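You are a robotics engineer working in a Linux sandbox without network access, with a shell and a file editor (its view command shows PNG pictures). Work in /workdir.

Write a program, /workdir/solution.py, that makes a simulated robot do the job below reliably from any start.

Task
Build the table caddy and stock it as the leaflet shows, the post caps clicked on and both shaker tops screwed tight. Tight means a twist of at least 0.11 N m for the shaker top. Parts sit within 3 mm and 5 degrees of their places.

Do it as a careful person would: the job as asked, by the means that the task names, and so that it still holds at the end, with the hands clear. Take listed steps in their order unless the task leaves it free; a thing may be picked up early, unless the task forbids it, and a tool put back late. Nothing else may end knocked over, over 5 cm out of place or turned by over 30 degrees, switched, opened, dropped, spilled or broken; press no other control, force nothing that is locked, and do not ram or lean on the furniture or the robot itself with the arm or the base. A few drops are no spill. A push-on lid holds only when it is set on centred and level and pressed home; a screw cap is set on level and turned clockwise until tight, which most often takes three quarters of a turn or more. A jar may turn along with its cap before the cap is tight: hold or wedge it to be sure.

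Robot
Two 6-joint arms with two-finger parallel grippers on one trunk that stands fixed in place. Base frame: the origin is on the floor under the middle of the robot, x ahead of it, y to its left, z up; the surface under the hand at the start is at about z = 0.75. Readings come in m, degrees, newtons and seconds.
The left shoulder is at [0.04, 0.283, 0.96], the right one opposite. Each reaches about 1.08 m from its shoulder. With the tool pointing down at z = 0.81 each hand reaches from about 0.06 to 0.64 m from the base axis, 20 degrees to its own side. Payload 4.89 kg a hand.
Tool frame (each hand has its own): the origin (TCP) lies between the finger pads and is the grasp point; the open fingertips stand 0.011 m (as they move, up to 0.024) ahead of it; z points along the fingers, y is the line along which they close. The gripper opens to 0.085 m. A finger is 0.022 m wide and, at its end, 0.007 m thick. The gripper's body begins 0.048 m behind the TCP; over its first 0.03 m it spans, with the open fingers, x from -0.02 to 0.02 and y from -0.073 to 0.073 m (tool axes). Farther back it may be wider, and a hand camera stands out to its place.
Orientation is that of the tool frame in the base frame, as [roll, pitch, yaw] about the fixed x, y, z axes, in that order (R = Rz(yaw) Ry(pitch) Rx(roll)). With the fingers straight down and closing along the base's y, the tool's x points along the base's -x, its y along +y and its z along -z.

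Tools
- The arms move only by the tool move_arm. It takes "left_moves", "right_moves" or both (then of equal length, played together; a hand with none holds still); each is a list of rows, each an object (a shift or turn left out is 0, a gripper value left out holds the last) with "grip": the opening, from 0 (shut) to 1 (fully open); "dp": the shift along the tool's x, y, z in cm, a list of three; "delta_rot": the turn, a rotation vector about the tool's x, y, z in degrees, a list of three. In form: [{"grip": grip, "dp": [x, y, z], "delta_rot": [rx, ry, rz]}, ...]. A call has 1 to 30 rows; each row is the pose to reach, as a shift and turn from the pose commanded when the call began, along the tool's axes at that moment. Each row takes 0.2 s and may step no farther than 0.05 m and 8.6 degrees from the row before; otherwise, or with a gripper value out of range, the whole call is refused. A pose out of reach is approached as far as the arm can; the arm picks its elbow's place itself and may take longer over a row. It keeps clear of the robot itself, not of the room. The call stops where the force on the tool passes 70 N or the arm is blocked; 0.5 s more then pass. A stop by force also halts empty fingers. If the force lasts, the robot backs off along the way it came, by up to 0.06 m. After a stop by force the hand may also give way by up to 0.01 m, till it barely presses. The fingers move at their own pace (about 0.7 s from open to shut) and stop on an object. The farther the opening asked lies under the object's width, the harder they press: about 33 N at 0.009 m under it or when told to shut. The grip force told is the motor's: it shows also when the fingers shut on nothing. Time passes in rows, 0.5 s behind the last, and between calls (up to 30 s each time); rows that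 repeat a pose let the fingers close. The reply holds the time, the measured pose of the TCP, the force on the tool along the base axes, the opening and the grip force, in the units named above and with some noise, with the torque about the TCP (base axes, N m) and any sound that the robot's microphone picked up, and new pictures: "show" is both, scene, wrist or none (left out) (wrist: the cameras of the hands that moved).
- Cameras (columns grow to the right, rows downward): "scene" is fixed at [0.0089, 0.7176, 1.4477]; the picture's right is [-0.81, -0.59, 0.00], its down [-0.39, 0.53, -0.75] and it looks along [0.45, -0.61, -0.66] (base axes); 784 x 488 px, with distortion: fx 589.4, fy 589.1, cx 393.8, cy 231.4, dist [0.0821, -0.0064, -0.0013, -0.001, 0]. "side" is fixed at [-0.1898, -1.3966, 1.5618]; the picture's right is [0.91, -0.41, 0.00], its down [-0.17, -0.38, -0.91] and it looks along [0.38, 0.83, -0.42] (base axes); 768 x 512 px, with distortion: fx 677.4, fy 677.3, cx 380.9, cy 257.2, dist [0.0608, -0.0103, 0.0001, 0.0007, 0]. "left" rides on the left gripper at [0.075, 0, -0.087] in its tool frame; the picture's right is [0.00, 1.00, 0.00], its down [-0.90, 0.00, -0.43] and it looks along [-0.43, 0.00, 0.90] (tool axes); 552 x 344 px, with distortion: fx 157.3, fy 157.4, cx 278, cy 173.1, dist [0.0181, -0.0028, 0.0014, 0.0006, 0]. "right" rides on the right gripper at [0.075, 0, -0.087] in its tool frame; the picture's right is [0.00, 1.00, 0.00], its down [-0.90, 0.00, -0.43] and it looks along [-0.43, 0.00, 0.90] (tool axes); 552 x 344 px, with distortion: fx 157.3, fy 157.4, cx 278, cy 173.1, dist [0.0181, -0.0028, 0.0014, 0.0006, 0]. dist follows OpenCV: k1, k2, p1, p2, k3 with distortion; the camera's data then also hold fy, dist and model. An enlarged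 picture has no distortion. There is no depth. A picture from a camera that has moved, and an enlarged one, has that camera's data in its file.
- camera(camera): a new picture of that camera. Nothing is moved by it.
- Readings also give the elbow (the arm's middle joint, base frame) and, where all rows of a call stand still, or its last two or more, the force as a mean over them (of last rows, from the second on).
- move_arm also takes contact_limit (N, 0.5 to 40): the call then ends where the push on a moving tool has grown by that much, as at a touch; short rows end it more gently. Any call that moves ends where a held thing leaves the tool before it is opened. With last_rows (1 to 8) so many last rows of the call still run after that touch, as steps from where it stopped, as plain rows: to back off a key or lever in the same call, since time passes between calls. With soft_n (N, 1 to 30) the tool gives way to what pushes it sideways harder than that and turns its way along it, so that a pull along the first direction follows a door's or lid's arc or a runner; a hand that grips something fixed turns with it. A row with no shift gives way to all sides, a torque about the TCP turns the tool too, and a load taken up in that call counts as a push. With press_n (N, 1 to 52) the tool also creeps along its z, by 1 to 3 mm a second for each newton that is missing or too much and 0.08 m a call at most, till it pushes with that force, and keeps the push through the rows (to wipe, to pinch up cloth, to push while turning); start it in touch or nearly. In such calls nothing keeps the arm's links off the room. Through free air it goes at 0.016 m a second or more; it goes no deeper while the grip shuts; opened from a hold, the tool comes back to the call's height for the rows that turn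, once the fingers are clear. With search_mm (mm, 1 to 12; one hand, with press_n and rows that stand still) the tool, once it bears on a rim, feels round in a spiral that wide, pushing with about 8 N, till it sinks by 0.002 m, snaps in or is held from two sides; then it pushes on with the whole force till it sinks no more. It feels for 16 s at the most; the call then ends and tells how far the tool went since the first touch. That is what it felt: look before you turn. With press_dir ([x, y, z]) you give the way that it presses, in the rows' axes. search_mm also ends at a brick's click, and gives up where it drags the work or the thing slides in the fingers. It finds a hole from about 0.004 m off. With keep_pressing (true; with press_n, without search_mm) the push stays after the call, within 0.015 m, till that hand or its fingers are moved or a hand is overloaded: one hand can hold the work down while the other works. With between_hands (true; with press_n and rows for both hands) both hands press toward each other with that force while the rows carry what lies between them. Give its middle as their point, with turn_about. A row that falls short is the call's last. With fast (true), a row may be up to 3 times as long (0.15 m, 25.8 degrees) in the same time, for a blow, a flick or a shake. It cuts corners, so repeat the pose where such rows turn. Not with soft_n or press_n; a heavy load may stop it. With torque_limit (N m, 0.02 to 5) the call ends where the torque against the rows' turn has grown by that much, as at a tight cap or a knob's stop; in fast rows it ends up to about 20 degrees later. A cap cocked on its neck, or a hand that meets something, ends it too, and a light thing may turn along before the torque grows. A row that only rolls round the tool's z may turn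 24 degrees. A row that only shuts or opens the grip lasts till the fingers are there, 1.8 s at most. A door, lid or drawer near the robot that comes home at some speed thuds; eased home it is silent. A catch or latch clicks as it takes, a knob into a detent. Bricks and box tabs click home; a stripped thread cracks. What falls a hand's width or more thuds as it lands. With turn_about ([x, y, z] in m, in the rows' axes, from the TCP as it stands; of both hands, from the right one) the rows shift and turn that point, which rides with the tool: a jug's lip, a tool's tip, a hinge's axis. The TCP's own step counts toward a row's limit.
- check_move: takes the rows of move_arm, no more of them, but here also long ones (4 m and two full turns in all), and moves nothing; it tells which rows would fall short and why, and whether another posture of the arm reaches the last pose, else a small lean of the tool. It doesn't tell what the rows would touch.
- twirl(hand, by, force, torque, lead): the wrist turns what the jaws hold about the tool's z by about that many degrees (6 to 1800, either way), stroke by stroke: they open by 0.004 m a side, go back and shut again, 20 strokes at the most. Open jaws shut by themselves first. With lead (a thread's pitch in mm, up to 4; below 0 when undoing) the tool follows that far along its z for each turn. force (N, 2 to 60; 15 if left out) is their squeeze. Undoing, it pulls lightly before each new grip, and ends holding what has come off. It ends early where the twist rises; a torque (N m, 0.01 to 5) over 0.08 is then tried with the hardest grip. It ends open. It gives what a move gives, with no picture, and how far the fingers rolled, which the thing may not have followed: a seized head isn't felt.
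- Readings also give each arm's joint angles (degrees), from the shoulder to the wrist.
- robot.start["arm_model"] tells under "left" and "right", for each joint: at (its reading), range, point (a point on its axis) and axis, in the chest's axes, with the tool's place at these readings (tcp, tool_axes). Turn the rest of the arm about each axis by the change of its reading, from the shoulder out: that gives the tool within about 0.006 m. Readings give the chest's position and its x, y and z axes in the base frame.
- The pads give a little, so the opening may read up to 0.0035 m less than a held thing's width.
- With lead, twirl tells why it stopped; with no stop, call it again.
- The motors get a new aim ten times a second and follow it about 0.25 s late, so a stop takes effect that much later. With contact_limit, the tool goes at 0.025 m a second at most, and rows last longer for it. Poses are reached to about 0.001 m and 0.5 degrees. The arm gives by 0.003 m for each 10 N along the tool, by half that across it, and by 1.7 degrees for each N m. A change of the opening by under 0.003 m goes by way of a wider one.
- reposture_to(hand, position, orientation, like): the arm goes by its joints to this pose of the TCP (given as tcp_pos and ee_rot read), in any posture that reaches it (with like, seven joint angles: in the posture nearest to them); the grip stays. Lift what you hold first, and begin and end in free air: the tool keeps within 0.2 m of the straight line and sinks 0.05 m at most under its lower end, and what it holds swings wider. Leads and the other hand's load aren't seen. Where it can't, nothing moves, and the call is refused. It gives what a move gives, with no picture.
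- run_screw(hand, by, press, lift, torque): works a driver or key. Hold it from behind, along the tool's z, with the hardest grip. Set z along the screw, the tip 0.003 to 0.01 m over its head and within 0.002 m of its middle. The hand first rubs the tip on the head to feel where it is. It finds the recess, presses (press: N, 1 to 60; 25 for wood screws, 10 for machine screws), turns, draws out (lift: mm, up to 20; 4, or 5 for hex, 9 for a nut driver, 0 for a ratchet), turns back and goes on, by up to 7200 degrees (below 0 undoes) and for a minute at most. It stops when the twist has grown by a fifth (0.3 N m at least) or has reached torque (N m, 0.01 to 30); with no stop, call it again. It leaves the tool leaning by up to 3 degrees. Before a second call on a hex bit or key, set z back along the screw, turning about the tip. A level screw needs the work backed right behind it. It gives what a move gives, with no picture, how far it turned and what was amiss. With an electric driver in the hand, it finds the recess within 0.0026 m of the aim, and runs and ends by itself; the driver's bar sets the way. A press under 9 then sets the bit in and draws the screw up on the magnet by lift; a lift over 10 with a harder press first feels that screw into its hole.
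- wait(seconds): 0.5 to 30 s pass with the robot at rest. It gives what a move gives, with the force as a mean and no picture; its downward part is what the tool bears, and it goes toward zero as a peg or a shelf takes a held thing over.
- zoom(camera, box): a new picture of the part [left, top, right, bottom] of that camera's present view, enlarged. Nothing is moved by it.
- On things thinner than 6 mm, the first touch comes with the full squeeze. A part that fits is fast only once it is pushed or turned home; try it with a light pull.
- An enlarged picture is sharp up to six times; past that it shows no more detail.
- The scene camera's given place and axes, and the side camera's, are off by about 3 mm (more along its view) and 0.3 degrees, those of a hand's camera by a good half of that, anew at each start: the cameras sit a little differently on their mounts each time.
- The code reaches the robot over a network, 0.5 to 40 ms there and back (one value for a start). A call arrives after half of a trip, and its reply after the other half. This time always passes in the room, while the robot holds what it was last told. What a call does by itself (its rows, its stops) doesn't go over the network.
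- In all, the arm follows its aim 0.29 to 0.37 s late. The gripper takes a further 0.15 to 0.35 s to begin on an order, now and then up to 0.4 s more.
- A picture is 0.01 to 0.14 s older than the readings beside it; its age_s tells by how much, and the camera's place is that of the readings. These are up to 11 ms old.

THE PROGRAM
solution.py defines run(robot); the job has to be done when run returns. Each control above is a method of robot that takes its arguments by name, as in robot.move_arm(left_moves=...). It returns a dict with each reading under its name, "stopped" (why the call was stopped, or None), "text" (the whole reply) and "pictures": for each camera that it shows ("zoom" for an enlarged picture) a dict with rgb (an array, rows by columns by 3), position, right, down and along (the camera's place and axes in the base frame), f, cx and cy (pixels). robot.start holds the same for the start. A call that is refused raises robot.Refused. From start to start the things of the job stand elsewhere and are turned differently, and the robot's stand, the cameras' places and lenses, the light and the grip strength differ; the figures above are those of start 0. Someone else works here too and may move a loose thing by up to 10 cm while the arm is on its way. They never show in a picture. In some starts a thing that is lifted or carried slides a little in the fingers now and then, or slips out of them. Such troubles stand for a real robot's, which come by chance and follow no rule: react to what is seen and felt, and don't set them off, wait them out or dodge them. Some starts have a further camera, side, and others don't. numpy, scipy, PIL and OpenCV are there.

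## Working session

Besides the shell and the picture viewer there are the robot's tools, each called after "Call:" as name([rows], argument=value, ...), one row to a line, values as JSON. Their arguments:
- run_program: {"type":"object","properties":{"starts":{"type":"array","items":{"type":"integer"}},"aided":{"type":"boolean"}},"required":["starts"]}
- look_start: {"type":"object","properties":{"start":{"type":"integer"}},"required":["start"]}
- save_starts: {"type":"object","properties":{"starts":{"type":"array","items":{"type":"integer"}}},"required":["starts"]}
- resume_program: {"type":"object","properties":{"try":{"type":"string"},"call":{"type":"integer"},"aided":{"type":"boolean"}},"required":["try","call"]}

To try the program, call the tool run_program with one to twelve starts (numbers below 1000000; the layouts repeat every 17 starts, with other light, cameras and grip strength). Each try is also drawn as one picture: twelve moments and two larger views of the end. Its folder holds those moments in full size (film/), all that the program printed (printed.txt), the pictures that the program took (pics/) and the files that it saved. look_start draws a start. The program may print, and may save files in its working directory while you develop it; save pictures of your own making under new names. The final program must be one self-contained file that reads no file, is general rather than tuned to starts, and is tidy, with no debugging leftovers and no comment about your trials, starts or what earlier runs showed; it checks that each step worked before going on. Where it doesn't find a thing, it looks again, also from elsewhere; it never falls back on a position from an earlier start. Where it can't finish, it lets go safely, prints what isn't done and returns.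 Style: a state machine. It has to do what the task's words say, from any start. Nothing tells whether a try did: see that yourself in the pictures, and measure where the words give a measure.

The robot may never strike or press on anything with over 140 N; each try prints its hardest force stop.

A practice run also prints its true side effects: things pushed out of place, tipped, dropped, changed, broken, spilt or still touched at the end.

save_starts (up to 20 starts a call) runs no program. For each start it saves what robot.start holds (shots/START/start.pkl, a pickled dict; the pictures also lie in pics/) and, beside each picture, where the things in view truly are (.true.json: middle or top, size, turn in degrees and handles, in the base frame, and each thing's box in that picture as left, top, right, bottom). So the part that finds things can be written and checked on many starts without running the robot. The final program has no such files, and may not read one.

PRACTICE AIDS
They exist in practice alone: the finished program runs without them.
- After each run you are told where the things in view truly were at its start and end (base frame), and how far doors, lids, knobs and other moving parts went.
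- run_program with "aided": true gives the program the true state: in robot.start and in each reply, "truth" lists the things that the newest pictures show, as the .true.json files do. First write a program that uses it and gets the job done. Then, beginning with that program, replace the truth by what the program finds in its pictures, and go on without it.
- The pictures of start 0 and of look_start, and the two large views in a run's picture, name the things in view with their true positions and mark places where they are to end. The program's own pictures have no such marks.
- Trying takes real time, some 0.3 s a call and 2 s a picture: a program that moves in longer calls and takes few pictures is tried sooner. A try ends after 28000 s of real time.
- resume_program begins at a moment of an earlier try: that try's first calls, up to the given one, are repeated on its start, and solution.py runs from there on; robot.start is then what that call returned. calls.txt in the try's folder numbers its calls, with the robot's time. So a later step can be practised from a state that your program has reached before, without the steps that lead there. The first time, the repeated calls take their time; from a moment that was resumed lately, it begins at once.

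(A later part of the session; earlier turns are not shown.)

```bash
cd /workdir; wc -l dev/src/*; ls runs | tail -5; cat dev/src/10_geom.py dev/src/20_shape.py dev/src/30_parts.py
```

```text
   124 dev/src/10_geom.py
   142 dev/src/20_shape.py
   158 dev/src/30_parts.py
   186 dev/src/40_sight.py
   182 dev/src/45_find.py
   230 dev/src/50_arm.py
   144 dev/src/60_world.py
   139 dev/src/65_moves.py
   191 dev/src/67_finder.py
    61 dev/src/70_grasp.py
   228 dev/src/75_hands.py
   162 dev/src/80_fitter.py
   230 dev/src/90_job.py
  2177 total
038_start0
039_start0
040_start0
041_start0
042_start0
"""Build the table caddy and stock it as its leaflet shows.

The program is a state machine (class Job).  It finds every part by fitting a
model of it to pictures from the hand cameras, plans grasps and paths against a
model of the table, and checks each step by sight and touch before it goes on.
Lengths are in metres, except in the drawings of the shapes, which are in mm.
"""
import collections
import functools
import itertools
import math

import cv2
import numpy as np
from scipy import ndimage
from scipy.spatial import ConvexHull
from scipy.spatial.transform import Rotation

MM = 1e-3
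X, Y, Z = np.eye(3)
TABLE = 0.75


class Trouble(Exception):
    """A step did not go as planned; the state machine decides what follows."""


# ------------------------------------------------------------------ geometry

def unit(v):
    v = np.asarray(v, float)
    return v / (np.linalg.norm(v, axis=-1, keepdims=True) + 1e-12)


def norm(v):
    return np.linalg.norm(v, axis=-1)


def pose(R=np.eye(3), p=(0, 0, 0)):
    """The 4 x 4 pose (or stack of poses) with axes R and origin p."""
    R, p = np.asarray(R, float), np.asarray(p, float)
    T = np.zeros(np.broadcast_shapes(R.shape[:-2], p.shape[:-1]) + (4, 4))
    T[..., :3, :3], T[..., :3, 3], T[..., 3, 3] = R, p, 1
    return T


def shift(x=0.0, y=0.0, z=0.0):
    return pose(p=(x, y, z))


def rotation(rotvec):
    return Rotation.from_rotvec(rotvec).as_matrix()


def spin(axis, degrees):
    """A turn (or stack of turns) about an axis through the origin."""
    return pose(rotation(np.radians(degrees)[..., None] * np.asarray(axis, float)))


def inv(T):
    R = np.swapaxes(T[..., :3, :3], -1, -2)
    return pose(R, -(R @ T[..., :3, 3:])[..., 0])


def apply(T, points):
    """Points (N x 3) carried by a pose, or by each of a stack of poses."""
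    return np.asarray(points) @ np.swapaxes(T[..., :3, :3], -1, -2) + T[..., None, :3, 3]


def at(T, point):
    return T[..., :3, :3] @ np.asarray(point, float) + T[..., :3, 3]


def moved(T, by):
    """The pose shifted along the axes that it is given in."""
    return pose(T[..., :3, :3], T[..., :3, 3] + by)


def turned(T, rotvec, about):
    """The pose turned (radians) about a point."""
    R = rotation(rotvec)
    return pose(R @ T[..., :3, :3], (R @ (T[..., :3, 3] - about)[..., None])[..., 0] + about)


def trued(T):
    """The pose without the rounding errors that its axes have gathered."""
    return frame(T[:3, 1], T[:3, 2], T[:3, 3])


def turn_between(A, B):
    """The rotation vector (radians) that takes the axes of A to those of B."""
    return Rotation.from_matrix(B[..., :3, :3] @ np.swapaxes(A[..., :3, :3], -1, -2)).as_rotvec()


def angle_between(A, B):
    return np.degrees(norm(turn_between(A, B)))


def blend(A, B, share):
    share = np.asarray(share, float)[..., None]
    return pose(rotation(share * turn_between(A, B)) @ A[:3, :3], A[:3, 3] + share * (B[:3, 3] - A[:3, 3]))


def swing(a, b):
    """The shortest rotation vector that takes direction a to direction b."""
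    axis = np.cross(a, b)
    return unit(axis) * np.arctan2(norm(axis), np.sum(a * b, -1))[..., None]


def tilt(T):
    return np.degrees(np.arccos(np.clip(T[..., 2, 2], -1, 1)))


def heading(T):
    return math.degrees(math.atan2(T[1, 0], T[0, 0]))


def frame(y, z, origin):
    x, z = unit(np.cross(y, z)), unit(z)
    return pose(np.stack([x, np.cross(z, x), z], -1), origin)


DOWN = pose(np.diag([-1.0, 1.0, -1.0]))


# -------------------------------------------------------------------- shapes

class Shape:
    """A rigid body: solids for hiding and collision, edge samples for fitting.

    An edge sample is a point on the core line of a rounded edge, with the
    edge's direction, the normals of its two faces and its radius."""

    def __init__(self, spacing=4.0):
        self.spacing, self.solids, self._samples = spacing, [], []

    def edge(self, start, end, a, b, radius=0.3):
        start, end, a, b = (np.array(v, float) for v in (start, end, a, b))
        count = max(2, int(norm(end - start) / self.spacing))
        for share in np.arange(1, count + 1) / (count + 1):
            core = start + share * (end - start) - radius * (a + b) / (1 + a @ b)
            self._samples.append([*core * MM, *unit(end - start), *a, *b, radius * MM])

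    def rim(self, centre, r, a, b, radius=0.3, arc=(0, 360)):
        """A circular edge; a and b are the normals of its faces as (outward, upward)."""
        count = max(2, int(math.radians(arc[1] - arc[0]) * r / self.spacing))
        for R in spin(Z, arc[0] + (np.arange(count) + 0.5) / count * (arc[1] - arc[0]))[:, :3, :3]:
            na, nb = R @ unit([a[0], 0, a[1]]), R @ unit([b[0], 0, b[1]])
            core = np.array(centre) + r * R[:, 0] - radius * (na + nb) / (1 + na @ nb)
            self._samples.append([*core * MM, *R[:, 1], *na, *nb, radius * MM])

    def solid(self, low, high, corner=0.0):
        """A box whose upright edges are rounded by corner."""
        low, high = np.minimum(low, high) * MM, np.maximum(low, high) * MM
        self.solids.append(((low + high) / 2, (high - low) / 2, corner * MM))

    def block(self, low, high, corner=0.3, radius=0.3, ends=(-1, 1)):
        """A solid with its edges: the upright ones, and the rims at the given ends."""
        self.solid(low, high, corner if corner > 1 else 0)
        low, high = np.minimum(low, high).astype(float), np.maximum(low, high).astype(float)
        middle, half = (low + high) / 2, (high - low) / 2
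        for k, (a, b) in enumerate([(X, Y), (Y, -X), (-X, -Y), (-Y, X)]):
            upright = middle + (a + b) * half
            self.edge(upright - half * Z, upright + half * Z, a, b, corner)
            for end in ends:
                side, reach = middle + (a + end * Z) * half, b * (half - corner)
                if norm(reach) > 0.5:
                    self.edge(side - reach, side + reach, a, end * Z, radius)
                if corner > 1:
                    self.rim(upright - corner * (a + b) + end * half * Z, corner, (1, 0), (0, end),
                             radius, (90 * k, 90 * k + 90))

    def cylinder(self, r, bottom, top, radius=0.3, ends=(-1, 1), x=0.0, y=0.0):
        self.block((x - r, y - r, bottom), (x + r, y + r, top), r, radius, ends)

    def plate(self, outline, thickness, radius=0.4):
        """The edges of a board with this anticlockwise outline in x and z."""
        points = np.array([(x, 0, z) for x, z in outline], float)
        normals = np.cross(Y, unit(np.roll(points, -1, 0) - points))
        for k, start in enumerate(points):
            for side in (-Y, Y):
                self.edge(start + side * thickness / 2, points[(k + 1) % len(points)] + side * thickness / 2,
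                          normals[k], side, radius)
            if np.cross(normals[k - 1], normals[k])[1] < -0.9:
                self.edge(start - Y * thickness / 2, start + Y * thickness / 2, normals[k - 1], normals[k], radius)

    def add(self, other, offset):
        offset = np.array(offset) * MM
        self._samples += [[*(sample[:3] + offset), *sample[3:]] for sample in other._samples]
        self.solids += [(centre + offset, half, corner) for centre, half, corner in other.solids]

    def finish(self):
        samples = np.array(self._samples)
        self.core, self.along, self.a, self.b = (samples[:, k:k + 3] for k in (0, 3, 6, 9))
        self.radius, self.outward = samples[:, 12], unit(self.a + self.b)
        self.skin = self.core + self.radius[:, None] * self.outward
        self.low = np.min([centre - half for centre, half, _ in self.solids], 0)
        self.high = np.max([centre + half for centre, half, _ in self.solids], 0)
        self.middle, self.reach = (self.low + self.high) / 2, norm(self.high - self.low) / 2
        self.hull = self.skin[ConvexHull(self.skin).vertices]
        self.probes = np.vstack([self._frame_of(*solid) for solid in self.solids]).astype(np.float32)
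        return self

    def _frame_of(self, centre, half, corner):
        """Points along the twelve edges of a solid."""
        lines = [np.linspace(-h, h, 2 + int(2 * h / MM / max(4, self.spacing))) for h in half]
        points = np.vstack([np.stack(np.meshgrid(*(line if j == k else line[[0, -1]] for j, line in enumerate(lines))), -1).reshape(-1, 3)
                            for k in range(3)])
        inner = np.clip(points[:, :2], corner - half[:2], half[:2] - corner)
        points[:, :2] = inner + corner * unit(points[:, :2] - inner)
        return centre + points

    def distance(self, points):
        """The signed distance of points (in the shape's frame) from its solids."""
        best = np.full(points.shape[:-1], np.inf, np.float32)
        for centre, half, corner in self.solids:
            x, y, z = (np.abs(points[..., k] - np.float32(centre[k])) - np.float32(half[k] - corner * (k < 2))
                       for k in range(3))
            side = np.hypot(np.maximum(x, 0), np.maximum(y, 0)) + np.minimum(np.maximum(x, y), 0) - np.float32(corner)
            best = np.minimum(best, np.hypot(np.maximum(side, 0), np.maximum(z, 0)) + np.minimum(np.maximum(side, z), 0))
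        return best

    def nearest(self, points, limit):
        """For each set of points, its least distance from the solids, up to a limit."""
        near = np.all((points > self.low - limit) & (points < self.high + limit), -1)
        distances = np.full(near.shape, limit, np.float32)
        distances[near] = self.distance(points[near])
        return np.minimum(distances.min(-1), limit)

    def gap(self, other, poses, limit):
        """The gap to another shape at each of its poses in this one's frame, up to a limit."""
        gaps, back = np.full(len(poses), limit), inv(poses)
        near = (self.distance(at(poses, other.middle)) < other.reach + limit) & (other.distance(at(back, self.middle)) < self.reach + limit)
        if near.any():
            gaps[near] = np.minimum(self.nearest(apply(poses[near].astype(np.float32), other.probes), limit),
                                    other.nearest(apply(back[near].astype(np.float32), self.probes), limit))
        return gaps

    def hides(self, eye, points):
        """Which of the points the solids hide from the eye."""
        hidden = np.zeros(len(points), bool)
        ray = eye - points
        ray = np.where(np.abs(ray) < 1e-9, 1e-9, ray)
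        for centre, half, corner in self.solids:
            start, half = points - centre, half - 0.2 * MM
            first, second = (-half - start) / ray, (half - start) / ray
            enter, leave = np.minimum(first, second).max(1), np.maximum(first, second).min(1)
            if corner:
                r = math.hypot(half[0] - corner, half[1] - corner) + corner - 0.3 * MM
                a, b = np.sum(ray[:, :2] ** 2, 1), np.sum(start[:, :2] * ray[:, :2], 1)
                root = np.sqrt(np.maximum(b * b - a * (np.sum(start[:, :2] ** 2, 1) - r * r), 0))
                enter, leave = np.maximum(enter, (-b - root) / a), np.minimum(leave, (-b + root) / a)
            hidden |= np.maximum(enter, 0) < np.minimum(leave, 1)
        return hidden

    def contour(self, eye):
        """Edge points as the eye sees them, their normals, which show, and which are outline."""
        sight = eye - self.core
        front_a, front_b = (np.sum(n * sight, 1) > self.radius for n in (self.a, self.b))
        grazing = unit(np.cross(self.along, sight))
        grazing *= np.sign(np.sum(grazing * self.outward, 1))[:, None]
        outline = front_a != front_b
        normals = np.where(outline[:, None], grazing, self.outward)
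        points = self.core + self.radius[:, None] * normals
        return points, normals, outline | (front_a & front_b & (self.radius < 2.5 * MM)), outline



# ------------------------------------------------------------ the kit's parts

POST = (114, 54.5)
FLOOR, WALL, STUD = 18, 73, 81
SHOULDER, TIGHT, NECK = 64.3, 66.2, 78
MAT_TOP = 8 * MM
CORNERS = list(itertools.product((-1, 1), repeat=2))


def base_shape():
    shape = Shape()
    shape.block((-125, -65.8, 0), (125, 65.8, FLOOR), corner=1, radius=1, ends=(1,))
    for a, b in CORNERS:
        for u0, v0, u1, v1 in [(-4.25, -4.25, 9, 9), (-9, 3, -4.25, 9), (3, -9, 9, -4.25), (-9, -9, -3, -3)]:
            shape.block((a * (POST[0] + u0), b * (POST[1] + v0), FLOOR), (a * (POST[0] + u1), b * (POST[1] + v1), WALL), ends=(1,))
        shape.cylinder(3.45, WALL, STUD, radius=1.9, ends=(1,), x=a * POST[0], y=b * POST[1])
    return shape.finish()


def board_shape(right_half):
    """A board from the right half of its outline, which runs from the foot to the top."""
    shape = Shape()
    shape.plate(right_half + [(-x, z) for x, z in reversed(right_half)], 5)
    shape.solid((-max(right_half)[0], -2.5, 0), (max(right_half)[0], 2.5, 55))
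    return shape


def handle_shape():
    shape = board_shape([(111, 0), (111, 27.5), (117, 27.5), (117, 0), (127, 0), (127, 55), (61.5, 55), (61.5, 27.5),
                         (55.5, 27.5), (55.5, 55), (47.5, 55), (47.5, 135), (32.5, 150)])
    shape.plate([(-35, 112), (-35, 136), (35, 136), (35, 112)], 5)
    shape.solid((-47.5, -2.5, 55), (47.5, 2.5, 139))
    shape.solid((-39, -2.5, 139), (39, 2.5, 150))
    return shape.finish()


def pot_shape(neck, top, bore=None):
    shape = Shape(3)
    shape.block((-20.4, -20.4, 0), (20.4, 20.4, SHOULDER), corner=5.8, radius=0.7)
    if top > NECK:
        shape.rim((0, 0, SHOULDER), bore, (-1, 0), (0, 1))
        shape.solid((-neck, -neck, SHOULDER), (neck, neck, top), neck)
    else:
        shape.cylinder(neck, SHOULDER, top, radius=0.4 if bore else 1.4, ends=(1,))
        if bore:
            shape.rim((0, 0, top), bore, (-1, 0), (0, 1))
    return shape.finish()


def lid_shape(r, side, crown, top, bore, crease):
    """A cylinder, bored from below, that tapers to a flat crown."""
    shape, slope = Shape(2), (top - side, r - crown)
    shape.cylinder(r, 0, side, ends=(-1,))
    shape.rim((0, 0, 0), bore, (-1, 0), (0, -1))
    shape.rim((0, 0, side), r, (1, 0), slope)
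    shape.rim((0, 0, top), crown, slope, (0, 1), radius=crease)
    shape.solid((-crown, -crown, side), (crown, crown, top), crown)
    return shape.finish()


def shaker_shape():
    """A pot with its top screwed on."""
    shape = Shape(3)
    shape.block((-20.4, -20.4, 0), (20.4, 20.4, SHOULDER), corner=5.8, radius=0.7)
    shape.add(TOP.shape, (0, 0, TIGHT))
    return shape.finish()


def box_shape(length, width, height, radius=0.5, spacing=5):
    shape = Shape(spacing)
    shape.block((-length / 2, -width / 2, 0), (length / 2, width / 2, height), corner=radius, radius=radius)
    return shape.finish()


def mat_shape():
    """The mat.  Fingertips may brush it, so its solid is lower than its edges."""
    shape = box_shape(258, 258, MAT_TOP / MM, spacing=8)
    shape.solids.clear()
    shape.solid((-129, -129, 0), (129, 129, 5))
    return shape.finish()


def rack_shape(boards):
    """The rack with its cheeks; with boards, as it looks when full."""
    shape = Shape(6)
    shape.block((-129.5, -108.5, 0), (129.5, 108.5, 8), ends=(1,))
    for kind, x, y in RACK:
        if boards:
            shape.add(kind.shape, (x, y, 8))
        else:
            for side in (-1, 1):
                shape.solid((x - 34, y + side * 3.5, 8), (x + 34, y + side * 10, 21))
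    return shape.finish()


class Kind:
    """A kind of thing: its shape, its colour, and the size of the blob that it makes from above.

    A colour is given by the middle and width of log(red / green) and log(blue / green), and by bounds
    on the log brightness, all taken relative to the room."""

    def __init__(self, name, shape, colour, blob, tint=0.5, flips=()):
        self.name, self.shape, self.colour, self.blob, self.tint = name, shape, colour, blob * MM, tint
        self.flips = np.array([turned(np.eye(4), np.radians(flip), shape.middle) for flip in [0 * Z, *flips]])
        inside = np.random.default_rng(0).uniform(shape.low, shape.high, (20000, 3))
        self.inside = inside[shape.distance(inside) < -1.5 * MM][:40]
        self.sparse, gaps = [], np.ones(len(shape.skin))
        while len(self.sparse) < 110:
            self.sparse.append(gaps.argmax())
            gaps = np.minimum(gaps, norm(shape.skin - shape.skin[gaps.argmax()]))

    def righted(self, T):
        """Of the poses that look the same as T, the most upright."""
        return T @ self.flips[np.argmin(tilt(T @ self.flips).round())]


WALNUT, OAK = (0.25, 0.08, -0.14, 0.1, -9, 9), (0.21, 0.08, -0.34, 0.1, -9, 9)
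SLATE = (-0.1, 0.05, 0.12, 0.06, -9, 9)
BASE = Kind("base", base_shape(), WALNUT, 60)
MAT = Kind("mat", mat_shape(), SLATE, 90)
LONG = Kind("long board", board_shape([(109.5, 0), (109.5, 55)]).finish(), OAK, 30, flips=[180 * Y])
END = Kind("end board", board_shape([(50, 0), (50, 55), (3, 55), (3, 27.5)]).finish(), OAK, 25)
HANDLE = Kind("handle", handle_shape(), OAK, 40)
DIVIDER = Kind("divider", board_shape([(3, 27.5), (3, 0), (51.5, 0), (51.5, 55)]).finish(), WALNUT, 25)
CAP = Kind("post cap", lid_shape(12, 10.8, 8.3, 14.5, 3.7, 2.6), (0.2, 0.12, -0.9, 0.3, -9, 9), 8)
TOP = Kind("shaker top", lid_shape(17.5, 13.2, 14.55, 16.3, 14, 0.3), (-0.02, 0.06, 0.06, 0.08, 0.15, 9), 10)
SALT = Kind("salt pot", pot_shape(13.1, NECK, 10.8), (0, 0.05, 0.03, 0.06, 0.2, 9), 15)
PEPPER = Kind("pepper pot", pot_shape(13.1, NECK, 10.8), (0, 0.12, 0.05, 0.12, -9, -0.1), 15, tint=0.2)
SHAKER = Kind("shaker", shaker_shape(), SALT.colour, 15)
CHILLI = Kind("chilli pot", pot_shape(16.7, 76.7), (0.72, 0.3, -0.02, 0.14, -9, 9), 15)
PICKS = Kind("toothpick pot", pot_shape(13, 80, 15), (-0.4, 0.15, 0.33, 0.13, -9, 9), 15)
WAD = Kind("napkin wad", box_shape(104, 38, 104), (0.04, 0.04, -0.05, 0.05, 0.1, 9), 22, flips=[90 * Y, 180 * Y, 270 * Y])
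CARTON = Kind("sugar carton", box_shape(101.8, 38.9, 67.5), (-0.49, 0.13, -0.35, 0.13, -9, 9), 22, flips=[180 * Y])
RACK = [(DIVIDER, -68, -86), (DIVIDER, 68, -86), (END, -68, -43), (END, 68, -43), (LONG, 0, 0), (LONG, 0, 43), (HANDLE, 0, 86)]
EMPTY_RACK = Kind("rack", rack_shape(False), SLATE, 70)
FULL_RACK = Kind("rack", rack_shape(True), (0.22, 0.08, -0.3, 0.14, -9, 9), 70)
FULL_RACK.inside = np.vstack([kind.inside[:8] + np.array([x, y, 8]) * MM for kind, x, y in RACK])
FLAT, POTS, LIDS = (BASE, MAT, EMPTY_RACK, FULL_RACK), (SALT, PEPPER, CHILLI, PICKS, SHAKER), (CAP, TOP)
BOARDS, PACKS = (LONG, END, HANDLE, DIVIDER), (WAD, CARTON)


def seat(x, y, z=FLOOR, yaw=0):
    return shift(x * MM, y * MM, z * MM) @ spin(Z, yaw)


# The leaflet's steps; each lists its parts with their seats in the frame of the base.
STEPS = [
    [(LONG, seat(0, b * POST[1])) for b in (1, -1)],
    [(END, seat(a * POST[0], 0, yaw=90)) for a in (1, -1)],
    [(HANDLE, seat(0, 0))],
    [(DIVIDER, seat(a * 58.5, 0, yaw=90)) for a in (1, -1)],
    [(CAP, seat(a * POST[0], b * POST[1], WALL)) for a, b in CORNERS],
    [(kind, seat(a * 84.4, b * 25.6)) for kind, (a, b) in zip((SALT, CHILLI, PEPPER, PICKS), CORNERS)],
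    [(TOP, seat(a * 84.4, -25.6, FLOOR + TIGHT)) for a in (-1, 1)],
    [(CARTON, seat(0, -27.25))],
    [(WAD, seat(0, 27.25))]]
```

```bash
cd /workdir; cat dev/src/70_grasp.py dev/src/75_hands.py
```

```text
# --------------------------------------------------------------------- grasps

Grasp = collections.namedtuple("Grasp", "tool width poise")
Plan = collections.namedtuple("Plan", "cost arm grasp tool opening")


def pinch(point, width, bite, lean=0, poise=np.eye(4)):
    """A grasp from above that closes along a part's y, its fingertips reaching past a point by bite (all in mm).

    The hand leans towards the part's x by so many degrees.  Poise is the part's pose, relative to
    its seat, at which it is let go."""
    tool = shift(*np.array(point) * MM) @ spin(Y, lean) @ DOWN @ shift(z=bite * MM - fingertip(width * MM))
    return Grasp(tool, width * MM, poise)


def both_ways(grasps):
    return [grasp._replace(tool=grasp.tool @ spin(Z, turn)) for grasp in grasps for turn in (0, 180)]


def corner_pinch(kind, tip, rise, depth, lean=13):
    """The handle leaves the fingers only an upper corner of a pack, which is tipped outwards to offer more of it."""
    length, width, height = (kind.shape.high - kind.shape.low) / MM
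    poise = shift(x=0.5 * MM, z=rise * MM) @ turned(np.eye(4), np.radians(tip) * Y, length / 2 * MM * X)
    grasp = pinch((49.3, 0, height + rise - depth), width, 0, lean)
    return Grasp(inv(poise) @ grasp.tool @ shift(x=-0.011), grasp.width, poise)


POT_PINCHES = both_ways([pinch((x, 0, SHOULDER), 40.8, 7.3, lean) for x, lean in ((0, 0), (3, 0), (4, 10))])
SETTING_GRASPS = {
    LONG: both_ways([pinch((x, 0, 55), 5, 24) for x in (0, 74, 84)]),
    END: both_ways([pinch((x, 0, 55), 5, 24) for x in (0, 25)]),
    HANDLE: [pinch((0, 0, 150), 5, 44)],
    DIVIDER: both_ways([pinch((x, 0, 55), 5, bite, lean) for x, bite, lean in ((25, 22, 20), (28, 13, 0))]),
    CAP: [pinch((x, 0, 14.5), 24, bite, lean) for x, bite, lean in ((0, 11, 0), (0, 8, 0), (3, 7, 20), (-3, 7, -20))],
    TOP: [pinch((0, 0, 16.3), 35, 10)],
    WAD: both_ways([corner_pinch(WAD, 2.5, 1.5, 20), corner_pinch(WAD, 2.8, 6, 20)]),
    CARTON: both_ways([corner_pinch(CARTON, 4.2, 13.5, 10), corner_pinch(CARTON, 4.5, 17, 11)]),
    **dict.fromkeys(POTS, POT_PINCHES),
    SHAKER: [grasp._replace(tool=spin(Z, turn) @ grasp.tool) for grasp in [pinch((0, 0, TIGHT + 16.3), 35, 10)] for turn in range(0, 90, 15)]}


def turns(kind):
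    """The turns about its upright axis that leave a part as it was."""
    return spin(Z, np.arange(0, 360, 15 if kind in LIDS else 90 if kind in POTS else 180))


@functools.cache
def any_grasps(kind):
    """Grasps from all sides, across each extent of a part that the fingers can span."""
    centre, half, _ = kind.shape.solids[0]
    grasps = []
    for closing, first in [(Y, -Z)] + [(Z, Y)] * (kind in (*BOARDS, CARTON)):
        width, shifts = 2 * half @ closing, [0] if half[0] < 0.04 else [0, 0.028 - half[0], half[0] - 0.028]
        for way, x in itertools.product(at(spin(closing, np.arange(0, 360, 22.5)), first), shifts):
            point = centre + x * X
            depth = np.min((half + np.sign(way) * (point - centre)) / np.maximum(np.abs(way), 1e-6))
            for bite in depth + np.array([1.3 - 2.5 * max(way[2], 0), 4]) * MM if kind in LIDS or depth < 0.008 else (0.011, 0.024):
                grasps.append(Grasp(frame(closing, way, point + way * (bite - depth - fingertip(width))), width, np.eye(4)))
    return both_ways(grasps)


# ------------------------------------------------------------ taking and setting

MEETINGS = pose(Rotation.random(4000, 0).as_matrix(), RANDOM.uniform((0.36, -0.15, 1.02), (0.52, 0.15, 1.14), (4000, 3)))


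def hands_gap(poses, giving, taking):
    """For each pose of a taking hand in the frame of a giving one, their least gap as one comes and the other goes."""
    gaps = np.full(len(poses), 0.006)
    for back in np.arange(0, 0.07, 0.015):
        for mine, theirs, between in [(giving, taking + 0.014 * (back > 0), poses @ shift(z=-back)), (giving + 0.01, taking, shift(z=back) @ poses)]:
            for (first, _), (second, _) in itertools.product(hand(mine), hand(theirs)):
                gaps = np.minimum(gaps, first.gap(second, between, 0.006))
    return gaps


class Hands(Finder):
    """Taking hold of parts and setting them down."""

    def sweep_gap(self, body, tools, way, lengths, ignore=()):
        """For each tool pose, the least gap on a straight way that starts there."""
        poses = np.stack([moved(tools, way * length) for length in lengths], 1)
        return self.world.gap(body, poses.reshape(-1, 4, 4), ignore, 0.006).reshape(len(tools), -1).min(1)

    def stand_off(self, body, T, way, margin, ignore=(), least=0.0):
        """The first pose on a straight way from T where the body has the margin all round."""
        poses = moved(T, way * np.arange(least, 0.24, 0.006)[:, None])
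        return poses[np.argmax(np.append(self.world.gap(body, poses[:-1], ignore, margin) >= margin, True))]

    def takings(self, arm, part, grasp):
        """The ways, as plans, in which the arm can take the part with this grasp."""
        tools = part.pose @ turns(part.kind) @ grasp.tool
        tools = tools[np.min([arm.slack(T) for T in (tools, tools @ shift(z=-0.08), moved(tools, 0.08 * Z))], 0) > 2]
        if len(tools):
            tools = tools[self.sweep_gap(hand(grasp.width), tools, Z, (0, 0.02, 0.045), [part]) > 0.8 * MM]
        if len(tools):
            other = self.world.other(arm).parking
            tools = tools[np.min([self.world.elbow_room(arm, hand(OPEN), T, other) for T in (tools, tools @ shift(z=-0.08))], 0) > 0.02]
        plans = []
        for play in (0.014, 0.007):
            if len(tools) and not plans:
                gaps = self.sweep_gap(hand(grasp.width + play), tools, -tools[:, :3, 2], np.arange(0, 0.1, 0.012))
                costs = 0.05 * self.effort(arm, tools) + 0.006 / np.maximum(gaps, MM)
                plans = [Plan(cost, arm, grasp, tool, grasp.width + play) for cost, tool, gap in zip(costs, tools, gaps) if gap > 1.5 * MM]
        return plans

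    def headroom(self, seat):
        """The rise that takes a part from its seat clear of the caddy."""
        return Z * (max(part.hull[:, 2].max() for part in self.parts if part is self.base or part.seat is not None) + 0.03 - seat[2, 3])

    def settings(self, arm, part, grasp, seat):
        """The tool poses, and their costs, with which the arm can set the part on its seat with this grasp."""
        tools = seat @ turns(part.kind) @ grasp.poise @ grasp.tool
        tools = tools[np.minimum(arm.slack(tools), arm.slack(moved(tools, self.headroom(seat)))) > 2]
        if not len(tools):
            return tools, np.zeros(0)
        gaps = self.sweep_gap(hand(grasp.width + 0.004), tools, Z, np.arange(0, 0.1, 0.016), [part])
        costs = 0.006 / np.maximum(gaps, MM) + 6 / np.minimum(arm.slack(tools), 20)
        return tools[gaps > 0.6 * MM], costs[gaps > 0.6 * MM]

    def setting(self, arm, seat):
        """The tool pose with which the arm sets its load, as it sits in the fingers, on a seat; None if there is none."""
        for rise in (0, 2 * MM, 4 * MM):
            tools, costs = self.settings(arm, arm.load, arm.load.grasp, moved(seat, rise * Z))
            if len(tools):
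                return moved(tools[np.argmin(costs + 0.1 * self.effort(arm, tools))], -rise * Z)
        return None

    def plan(self, part, seat):
        """The best way to take a part so that it can be set on its seat; None if there is none."""
        plans = []
        for (rank, grasp), (order, arm) in itertools.product(enumerate(SETTING_GRASPS[part.kind]), enumerate(self.handiest(part.middle))):
            handicap = 1.5 * (rank // 2) + 2 * order
            if not plans or handicap + 2.3 < min(plan.cost for plan in plans):
                costs = self.settings(arm, part, grasp, seat)[1]
                plans += [plan._replace(cost=plan.cost + costs.min() + handicap) for plan in self.takings(arm, part, grasp)] if len(costs) else []
        return min(plans, key=lambda plan: plan.cost, default=None)

    def detour(self, part, seat=None):
        """A way to take a part so as to set it down more upright, to hand it over, or at least to lay it where there is more room."""
        plans = [plan for grasp in any_grasps(part.kind) if (part.pose @ turns(part.kind) @ grasp.tool)[:, 2, 2].min() < -0.6
                 for arm in self.arms for plan in self.takings(arm, part, grasp) if tilt(plan.tool) > 125]
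        best = {}
        for plan in sorted(plans, key=lambda plan: plan.cost + 0.05 * (180 - tilt(plan.tool)) + 100 * norm(plan.tool[:3, 3] - part.middle)):
            best.setdefault((plan.arm, id(plan.grasp)), plan)
        for way in self.ways_on(part, seat):
            usable = (plan for plan in list(best.values())[:40] if way(plan.arm, plan.grasp) is not None)
            if plan := next(usable, None):
                return plan
        return None

    def ways_on(self, part, seat):
        """What may be done, best first, with a part that cannot go straight to its seat: each a function of the arm and its grasp."""
        lying = level(part.kind.shape, part.pose)
        yield self.resting(part, np.eye(4), seat)
        if tilt(lying) > 135:
            yield self.resting(part, spin(X, 90), seat)
        if seat is not None and part.kind not in LIDS:
            yield lambda arm, grasp: self.meeting(arm, part, grasp, seat)
        yield self.resting(part, lying)

    def resting(self, part, attitude, seat=None):
        """A function that gives, for an arm and its grasp, the tool pose that sets the part on a free spot in this attitude, or None.

        With a seat, the spot is one from which the part can be taken on with ease."""
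        shape, spots = part.kind.shape, [] if part.kind in BOARDS else self.world.free_spots(part)
        rest = pose(attitude[:3, :3]) @ shift(*-shape.middle)
        rests = spin(Z, np.arange(0, 360, 30)) @ moved(rest, -apply(rest, shape.hull)[:, 2].min() * Z)
        handy = functools.cache(lambda k, j: seat is None or self.could_take(part, moved(rests[j], spots[k]), seat))

        def way(arm, grasp):
            tools = rests @ max(turns(part.kind) @ grasp.tool, key=lambda T: tilt(rest @ T).round())
            body = hand(grasp.width + 0.008)
            drop = max(2.5 * MM - apply(tools[0], body[0][0].hull)[:, 2].min(), 0)
            for k, spot in enumerate(spots if tilt(tools[0]) > 120 and drop < 7 * MM else []):
                there = moved(tools, spot + drop * Z)
                usable = np.minimum(arm.slack(there), arm.slack(moved(there, 0.1 * Z))) > 8
                if usable.any():
                    usable[usable] = ((self.sweep_gap(body, there[usable], Z, (0, 0.03, 0.06), [part]) > 1.5 * MM)
                                      & (self.world.elbow_room(arm, hand(OPEN), there[usable], self.world.other(arm).parking) > 0.02))
                for j in sorted(np.flatnonzero(usable), key=self.effort(arm, there).__getitem__)[:4]:
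                    if handy(k, j):
                        return there[j]
            return None

        return way

    def blocker(self, part, seat):
        """The loose part that stands most in the hand's way to this one; None if moving those about would not help."""
        others = [other for other in self.loose(*KIT) if other is not part and other.gap(part, 0.15) < 0.15]
        self.parts[:] = [other for other in self.parts if other not in others]
        plan = others and self.approach(part, seat)
        self.parts += others
        if not plan:
            return None
        way = plan.tool @ pose(p=np.outer(np.arange(0, -0.1, -0.02), Z))
        return min(others, key=lambda other: min(other.kind.shape.gap(shape, inv(other.pose) @ way, 0.1).min() for shape, _ in hand(plan.opening)))

    def approach(self, part, seat):
        """A way to take a part, straight to its seat if it has one and that can be done; None if there is none."""
        return (seat is not None and self.plan(part, seat)) or self.detour(part, seat)

    def could_take(self, part, T, seat):
        """Whether the part, if it were at a pose, could be taken with ease to its seat, or stood up if it lies."""
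        actual, part.pose = part.pose, T
        if tilt(T) > 45:
            able = any(self.takings(arm, part, grasp) for grasp in any_grasps(part.kind) if tilt(grasp.tool) > 120 for arm in self.arms)
        else:
            able = (plan := self.plan(part, seat)) is not None and plan.cost < 12
        part.pose = actual
        return able

    def meeting(self, giver, part, grasp, seat):
        """For a handover: the giver's tool pose, and the taker's plan with its tool pose in the part's frame; None if there is none."""
        taker, back, standing = self.world.other(giver), shift(z=-0.08), self.resting(part, np.eye(4))
        poses = MEETINGS @ shift(*-part.kind.shape.middle)
        poses = poses[(tilt(poses) < (30 if part.kind in POTS else 180))
                      & (np.minimum(giver.slack(poses @ grasp.tool), giver.slack(poses @ grasp.tool @ back)) > 10)]
        for onward in SETTING_GRASPS[part.kind]:
            if not len(self.settings(taker, part, onward, seat)[0]) and standing(taker, onward) is None:
                continue
            tools = (part.kind.flips[:, None] @ turns(part.kind) @ onward.tool).reshape(-1, 4, 4)
            gaps = hands_gap(inv(grasp.tool) @ tools, grasp.width, onward.width)
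            for tool in tools[np.argsort(-gaps)][:min(6, np.sum(gaps > 2 * MM))]:
                slack = np.minimum(taker.slack(poses @ tool), taker.slack(poses @ tool @ back))
                usable = poses[slack > 10]
                for T in usable[np.argsort(self.effort(giver, usable @ grasp.tool) + self.effort(taker, usable @ tool))][:12]:
                    if (self.world.gap(hand(OPEN), T @ np.stack([grasp.tool, tool, tool @ back]), [part]).min() > 0.029
                            and self.world.elbow_room(giver, hand(OPEN), (T @ grasp.tool)[None], taker.parking)[0] > 0.029
                            and self.world.elbow_room(taker, hand(onward.width), (T @ tool @ back)[None], T @ grasp.tool)[0] > 0.029):
                        return T @ grasp.tool, Plan(0, taker, onward, tool, onward.width + 0.014)
        return None

    def seize(self, plan, part):
        """Bring the open hand over the part, make sure that it is still there, and close the fingers on it."""
        arm, tool, name = plan.arm, plan.tool, part.kind.name
        self.travel(arm, self.stand_off(hand(plan.opening), tool, -tool[:3, 2], 0.014, least=0.07), plan.opening, rest=2)
        if not self.still_there(arm, part, at(tool, 0.012 * Z)):
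            raise Trouble(f"the {name} is not where it was")
        if arm.ease(tool, 4) > 2.5 * MM:
            raise Trouble(f"the hand met something on its way to the {name}")
        arm.follow(tool, rest=0)
        if not -4 * MM < arm.grip(0) - plan.grasp.width < 2.5 * MM:
            raise Trouble(f"the fingers did not close on the {name}")
        middle = at(inv(plan.grasp.tool), part.kind.shape.middle)
        offset = (at(inv(arm.tcp) @ tool, middle) - middle) * (1, 0, 1)
        arm.load, part.grasp = part, plan.grasp._replace(tool=plan.grasp.tool @ shift(*-offset))
        part.pose = arm.tcp @ part.held

    def withdraw(self, arm):
        """Draw the hand out till it has room all round: upwards, or back along its fingers if that is freer."""
        body, ways = arm.body(), [Z] if arm.load else [Z, -arm.aim[:3, 2]]
        way = max(ways, key=lambda way: self.sweep_gap(body, arm.aim[None], way, np.arange(0.006, 0.08, 0.012), [arm.load])[0])
        arm.follow(self.stand_off(body, arm.aim, way, 0.015, [arm.load]), step=0.012)

    def hover(self, arm, tool):
        """Bring the load straight above where the tool pose would set it."""
        self.travel(arm, self.stand_off(arm.body(), tool, Z, 0.024, [arm.load]), rest=2)

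    def lower(self, arm, tool, limit=3):
        """Lower the load till it stands."""
        if arm.ease(moved(tool, -2.5 * MM * Z), limit) > 7 * MM:
            raise Trouble(f"the {arm.load.kind.name} does not go down to its place")

    def release(self, arm):
        part, arm.load = arm.load, None
        arm.grip(arm.width + 0.005)
        return part

    def put_down(self, arm, tool):
        self.hover(arm, tool)
        self.lower(arm, tool)
        part = self.release(arm)
        self.withdraw(arm)
        part.sure = False

    def hand_over(self, giver, tool, plan):
        part = giver.load
        self.travel(giver, tool, rest=2)
        labelled = part.pose
        self.refit_load(giver, self.watch(part))
        now = min(part.pose @ part.kind.flips, key=lambda T: angle_between(T, labelled))
        self.seize(plan._replace(tool=now @ plan.tool), part)
        giver.load = None
        giver.grip(giver.width + 0.01)
        giver.follow(giver.aim @ shift(z=-0.08), step=0.012)
        self.park(giver)
```

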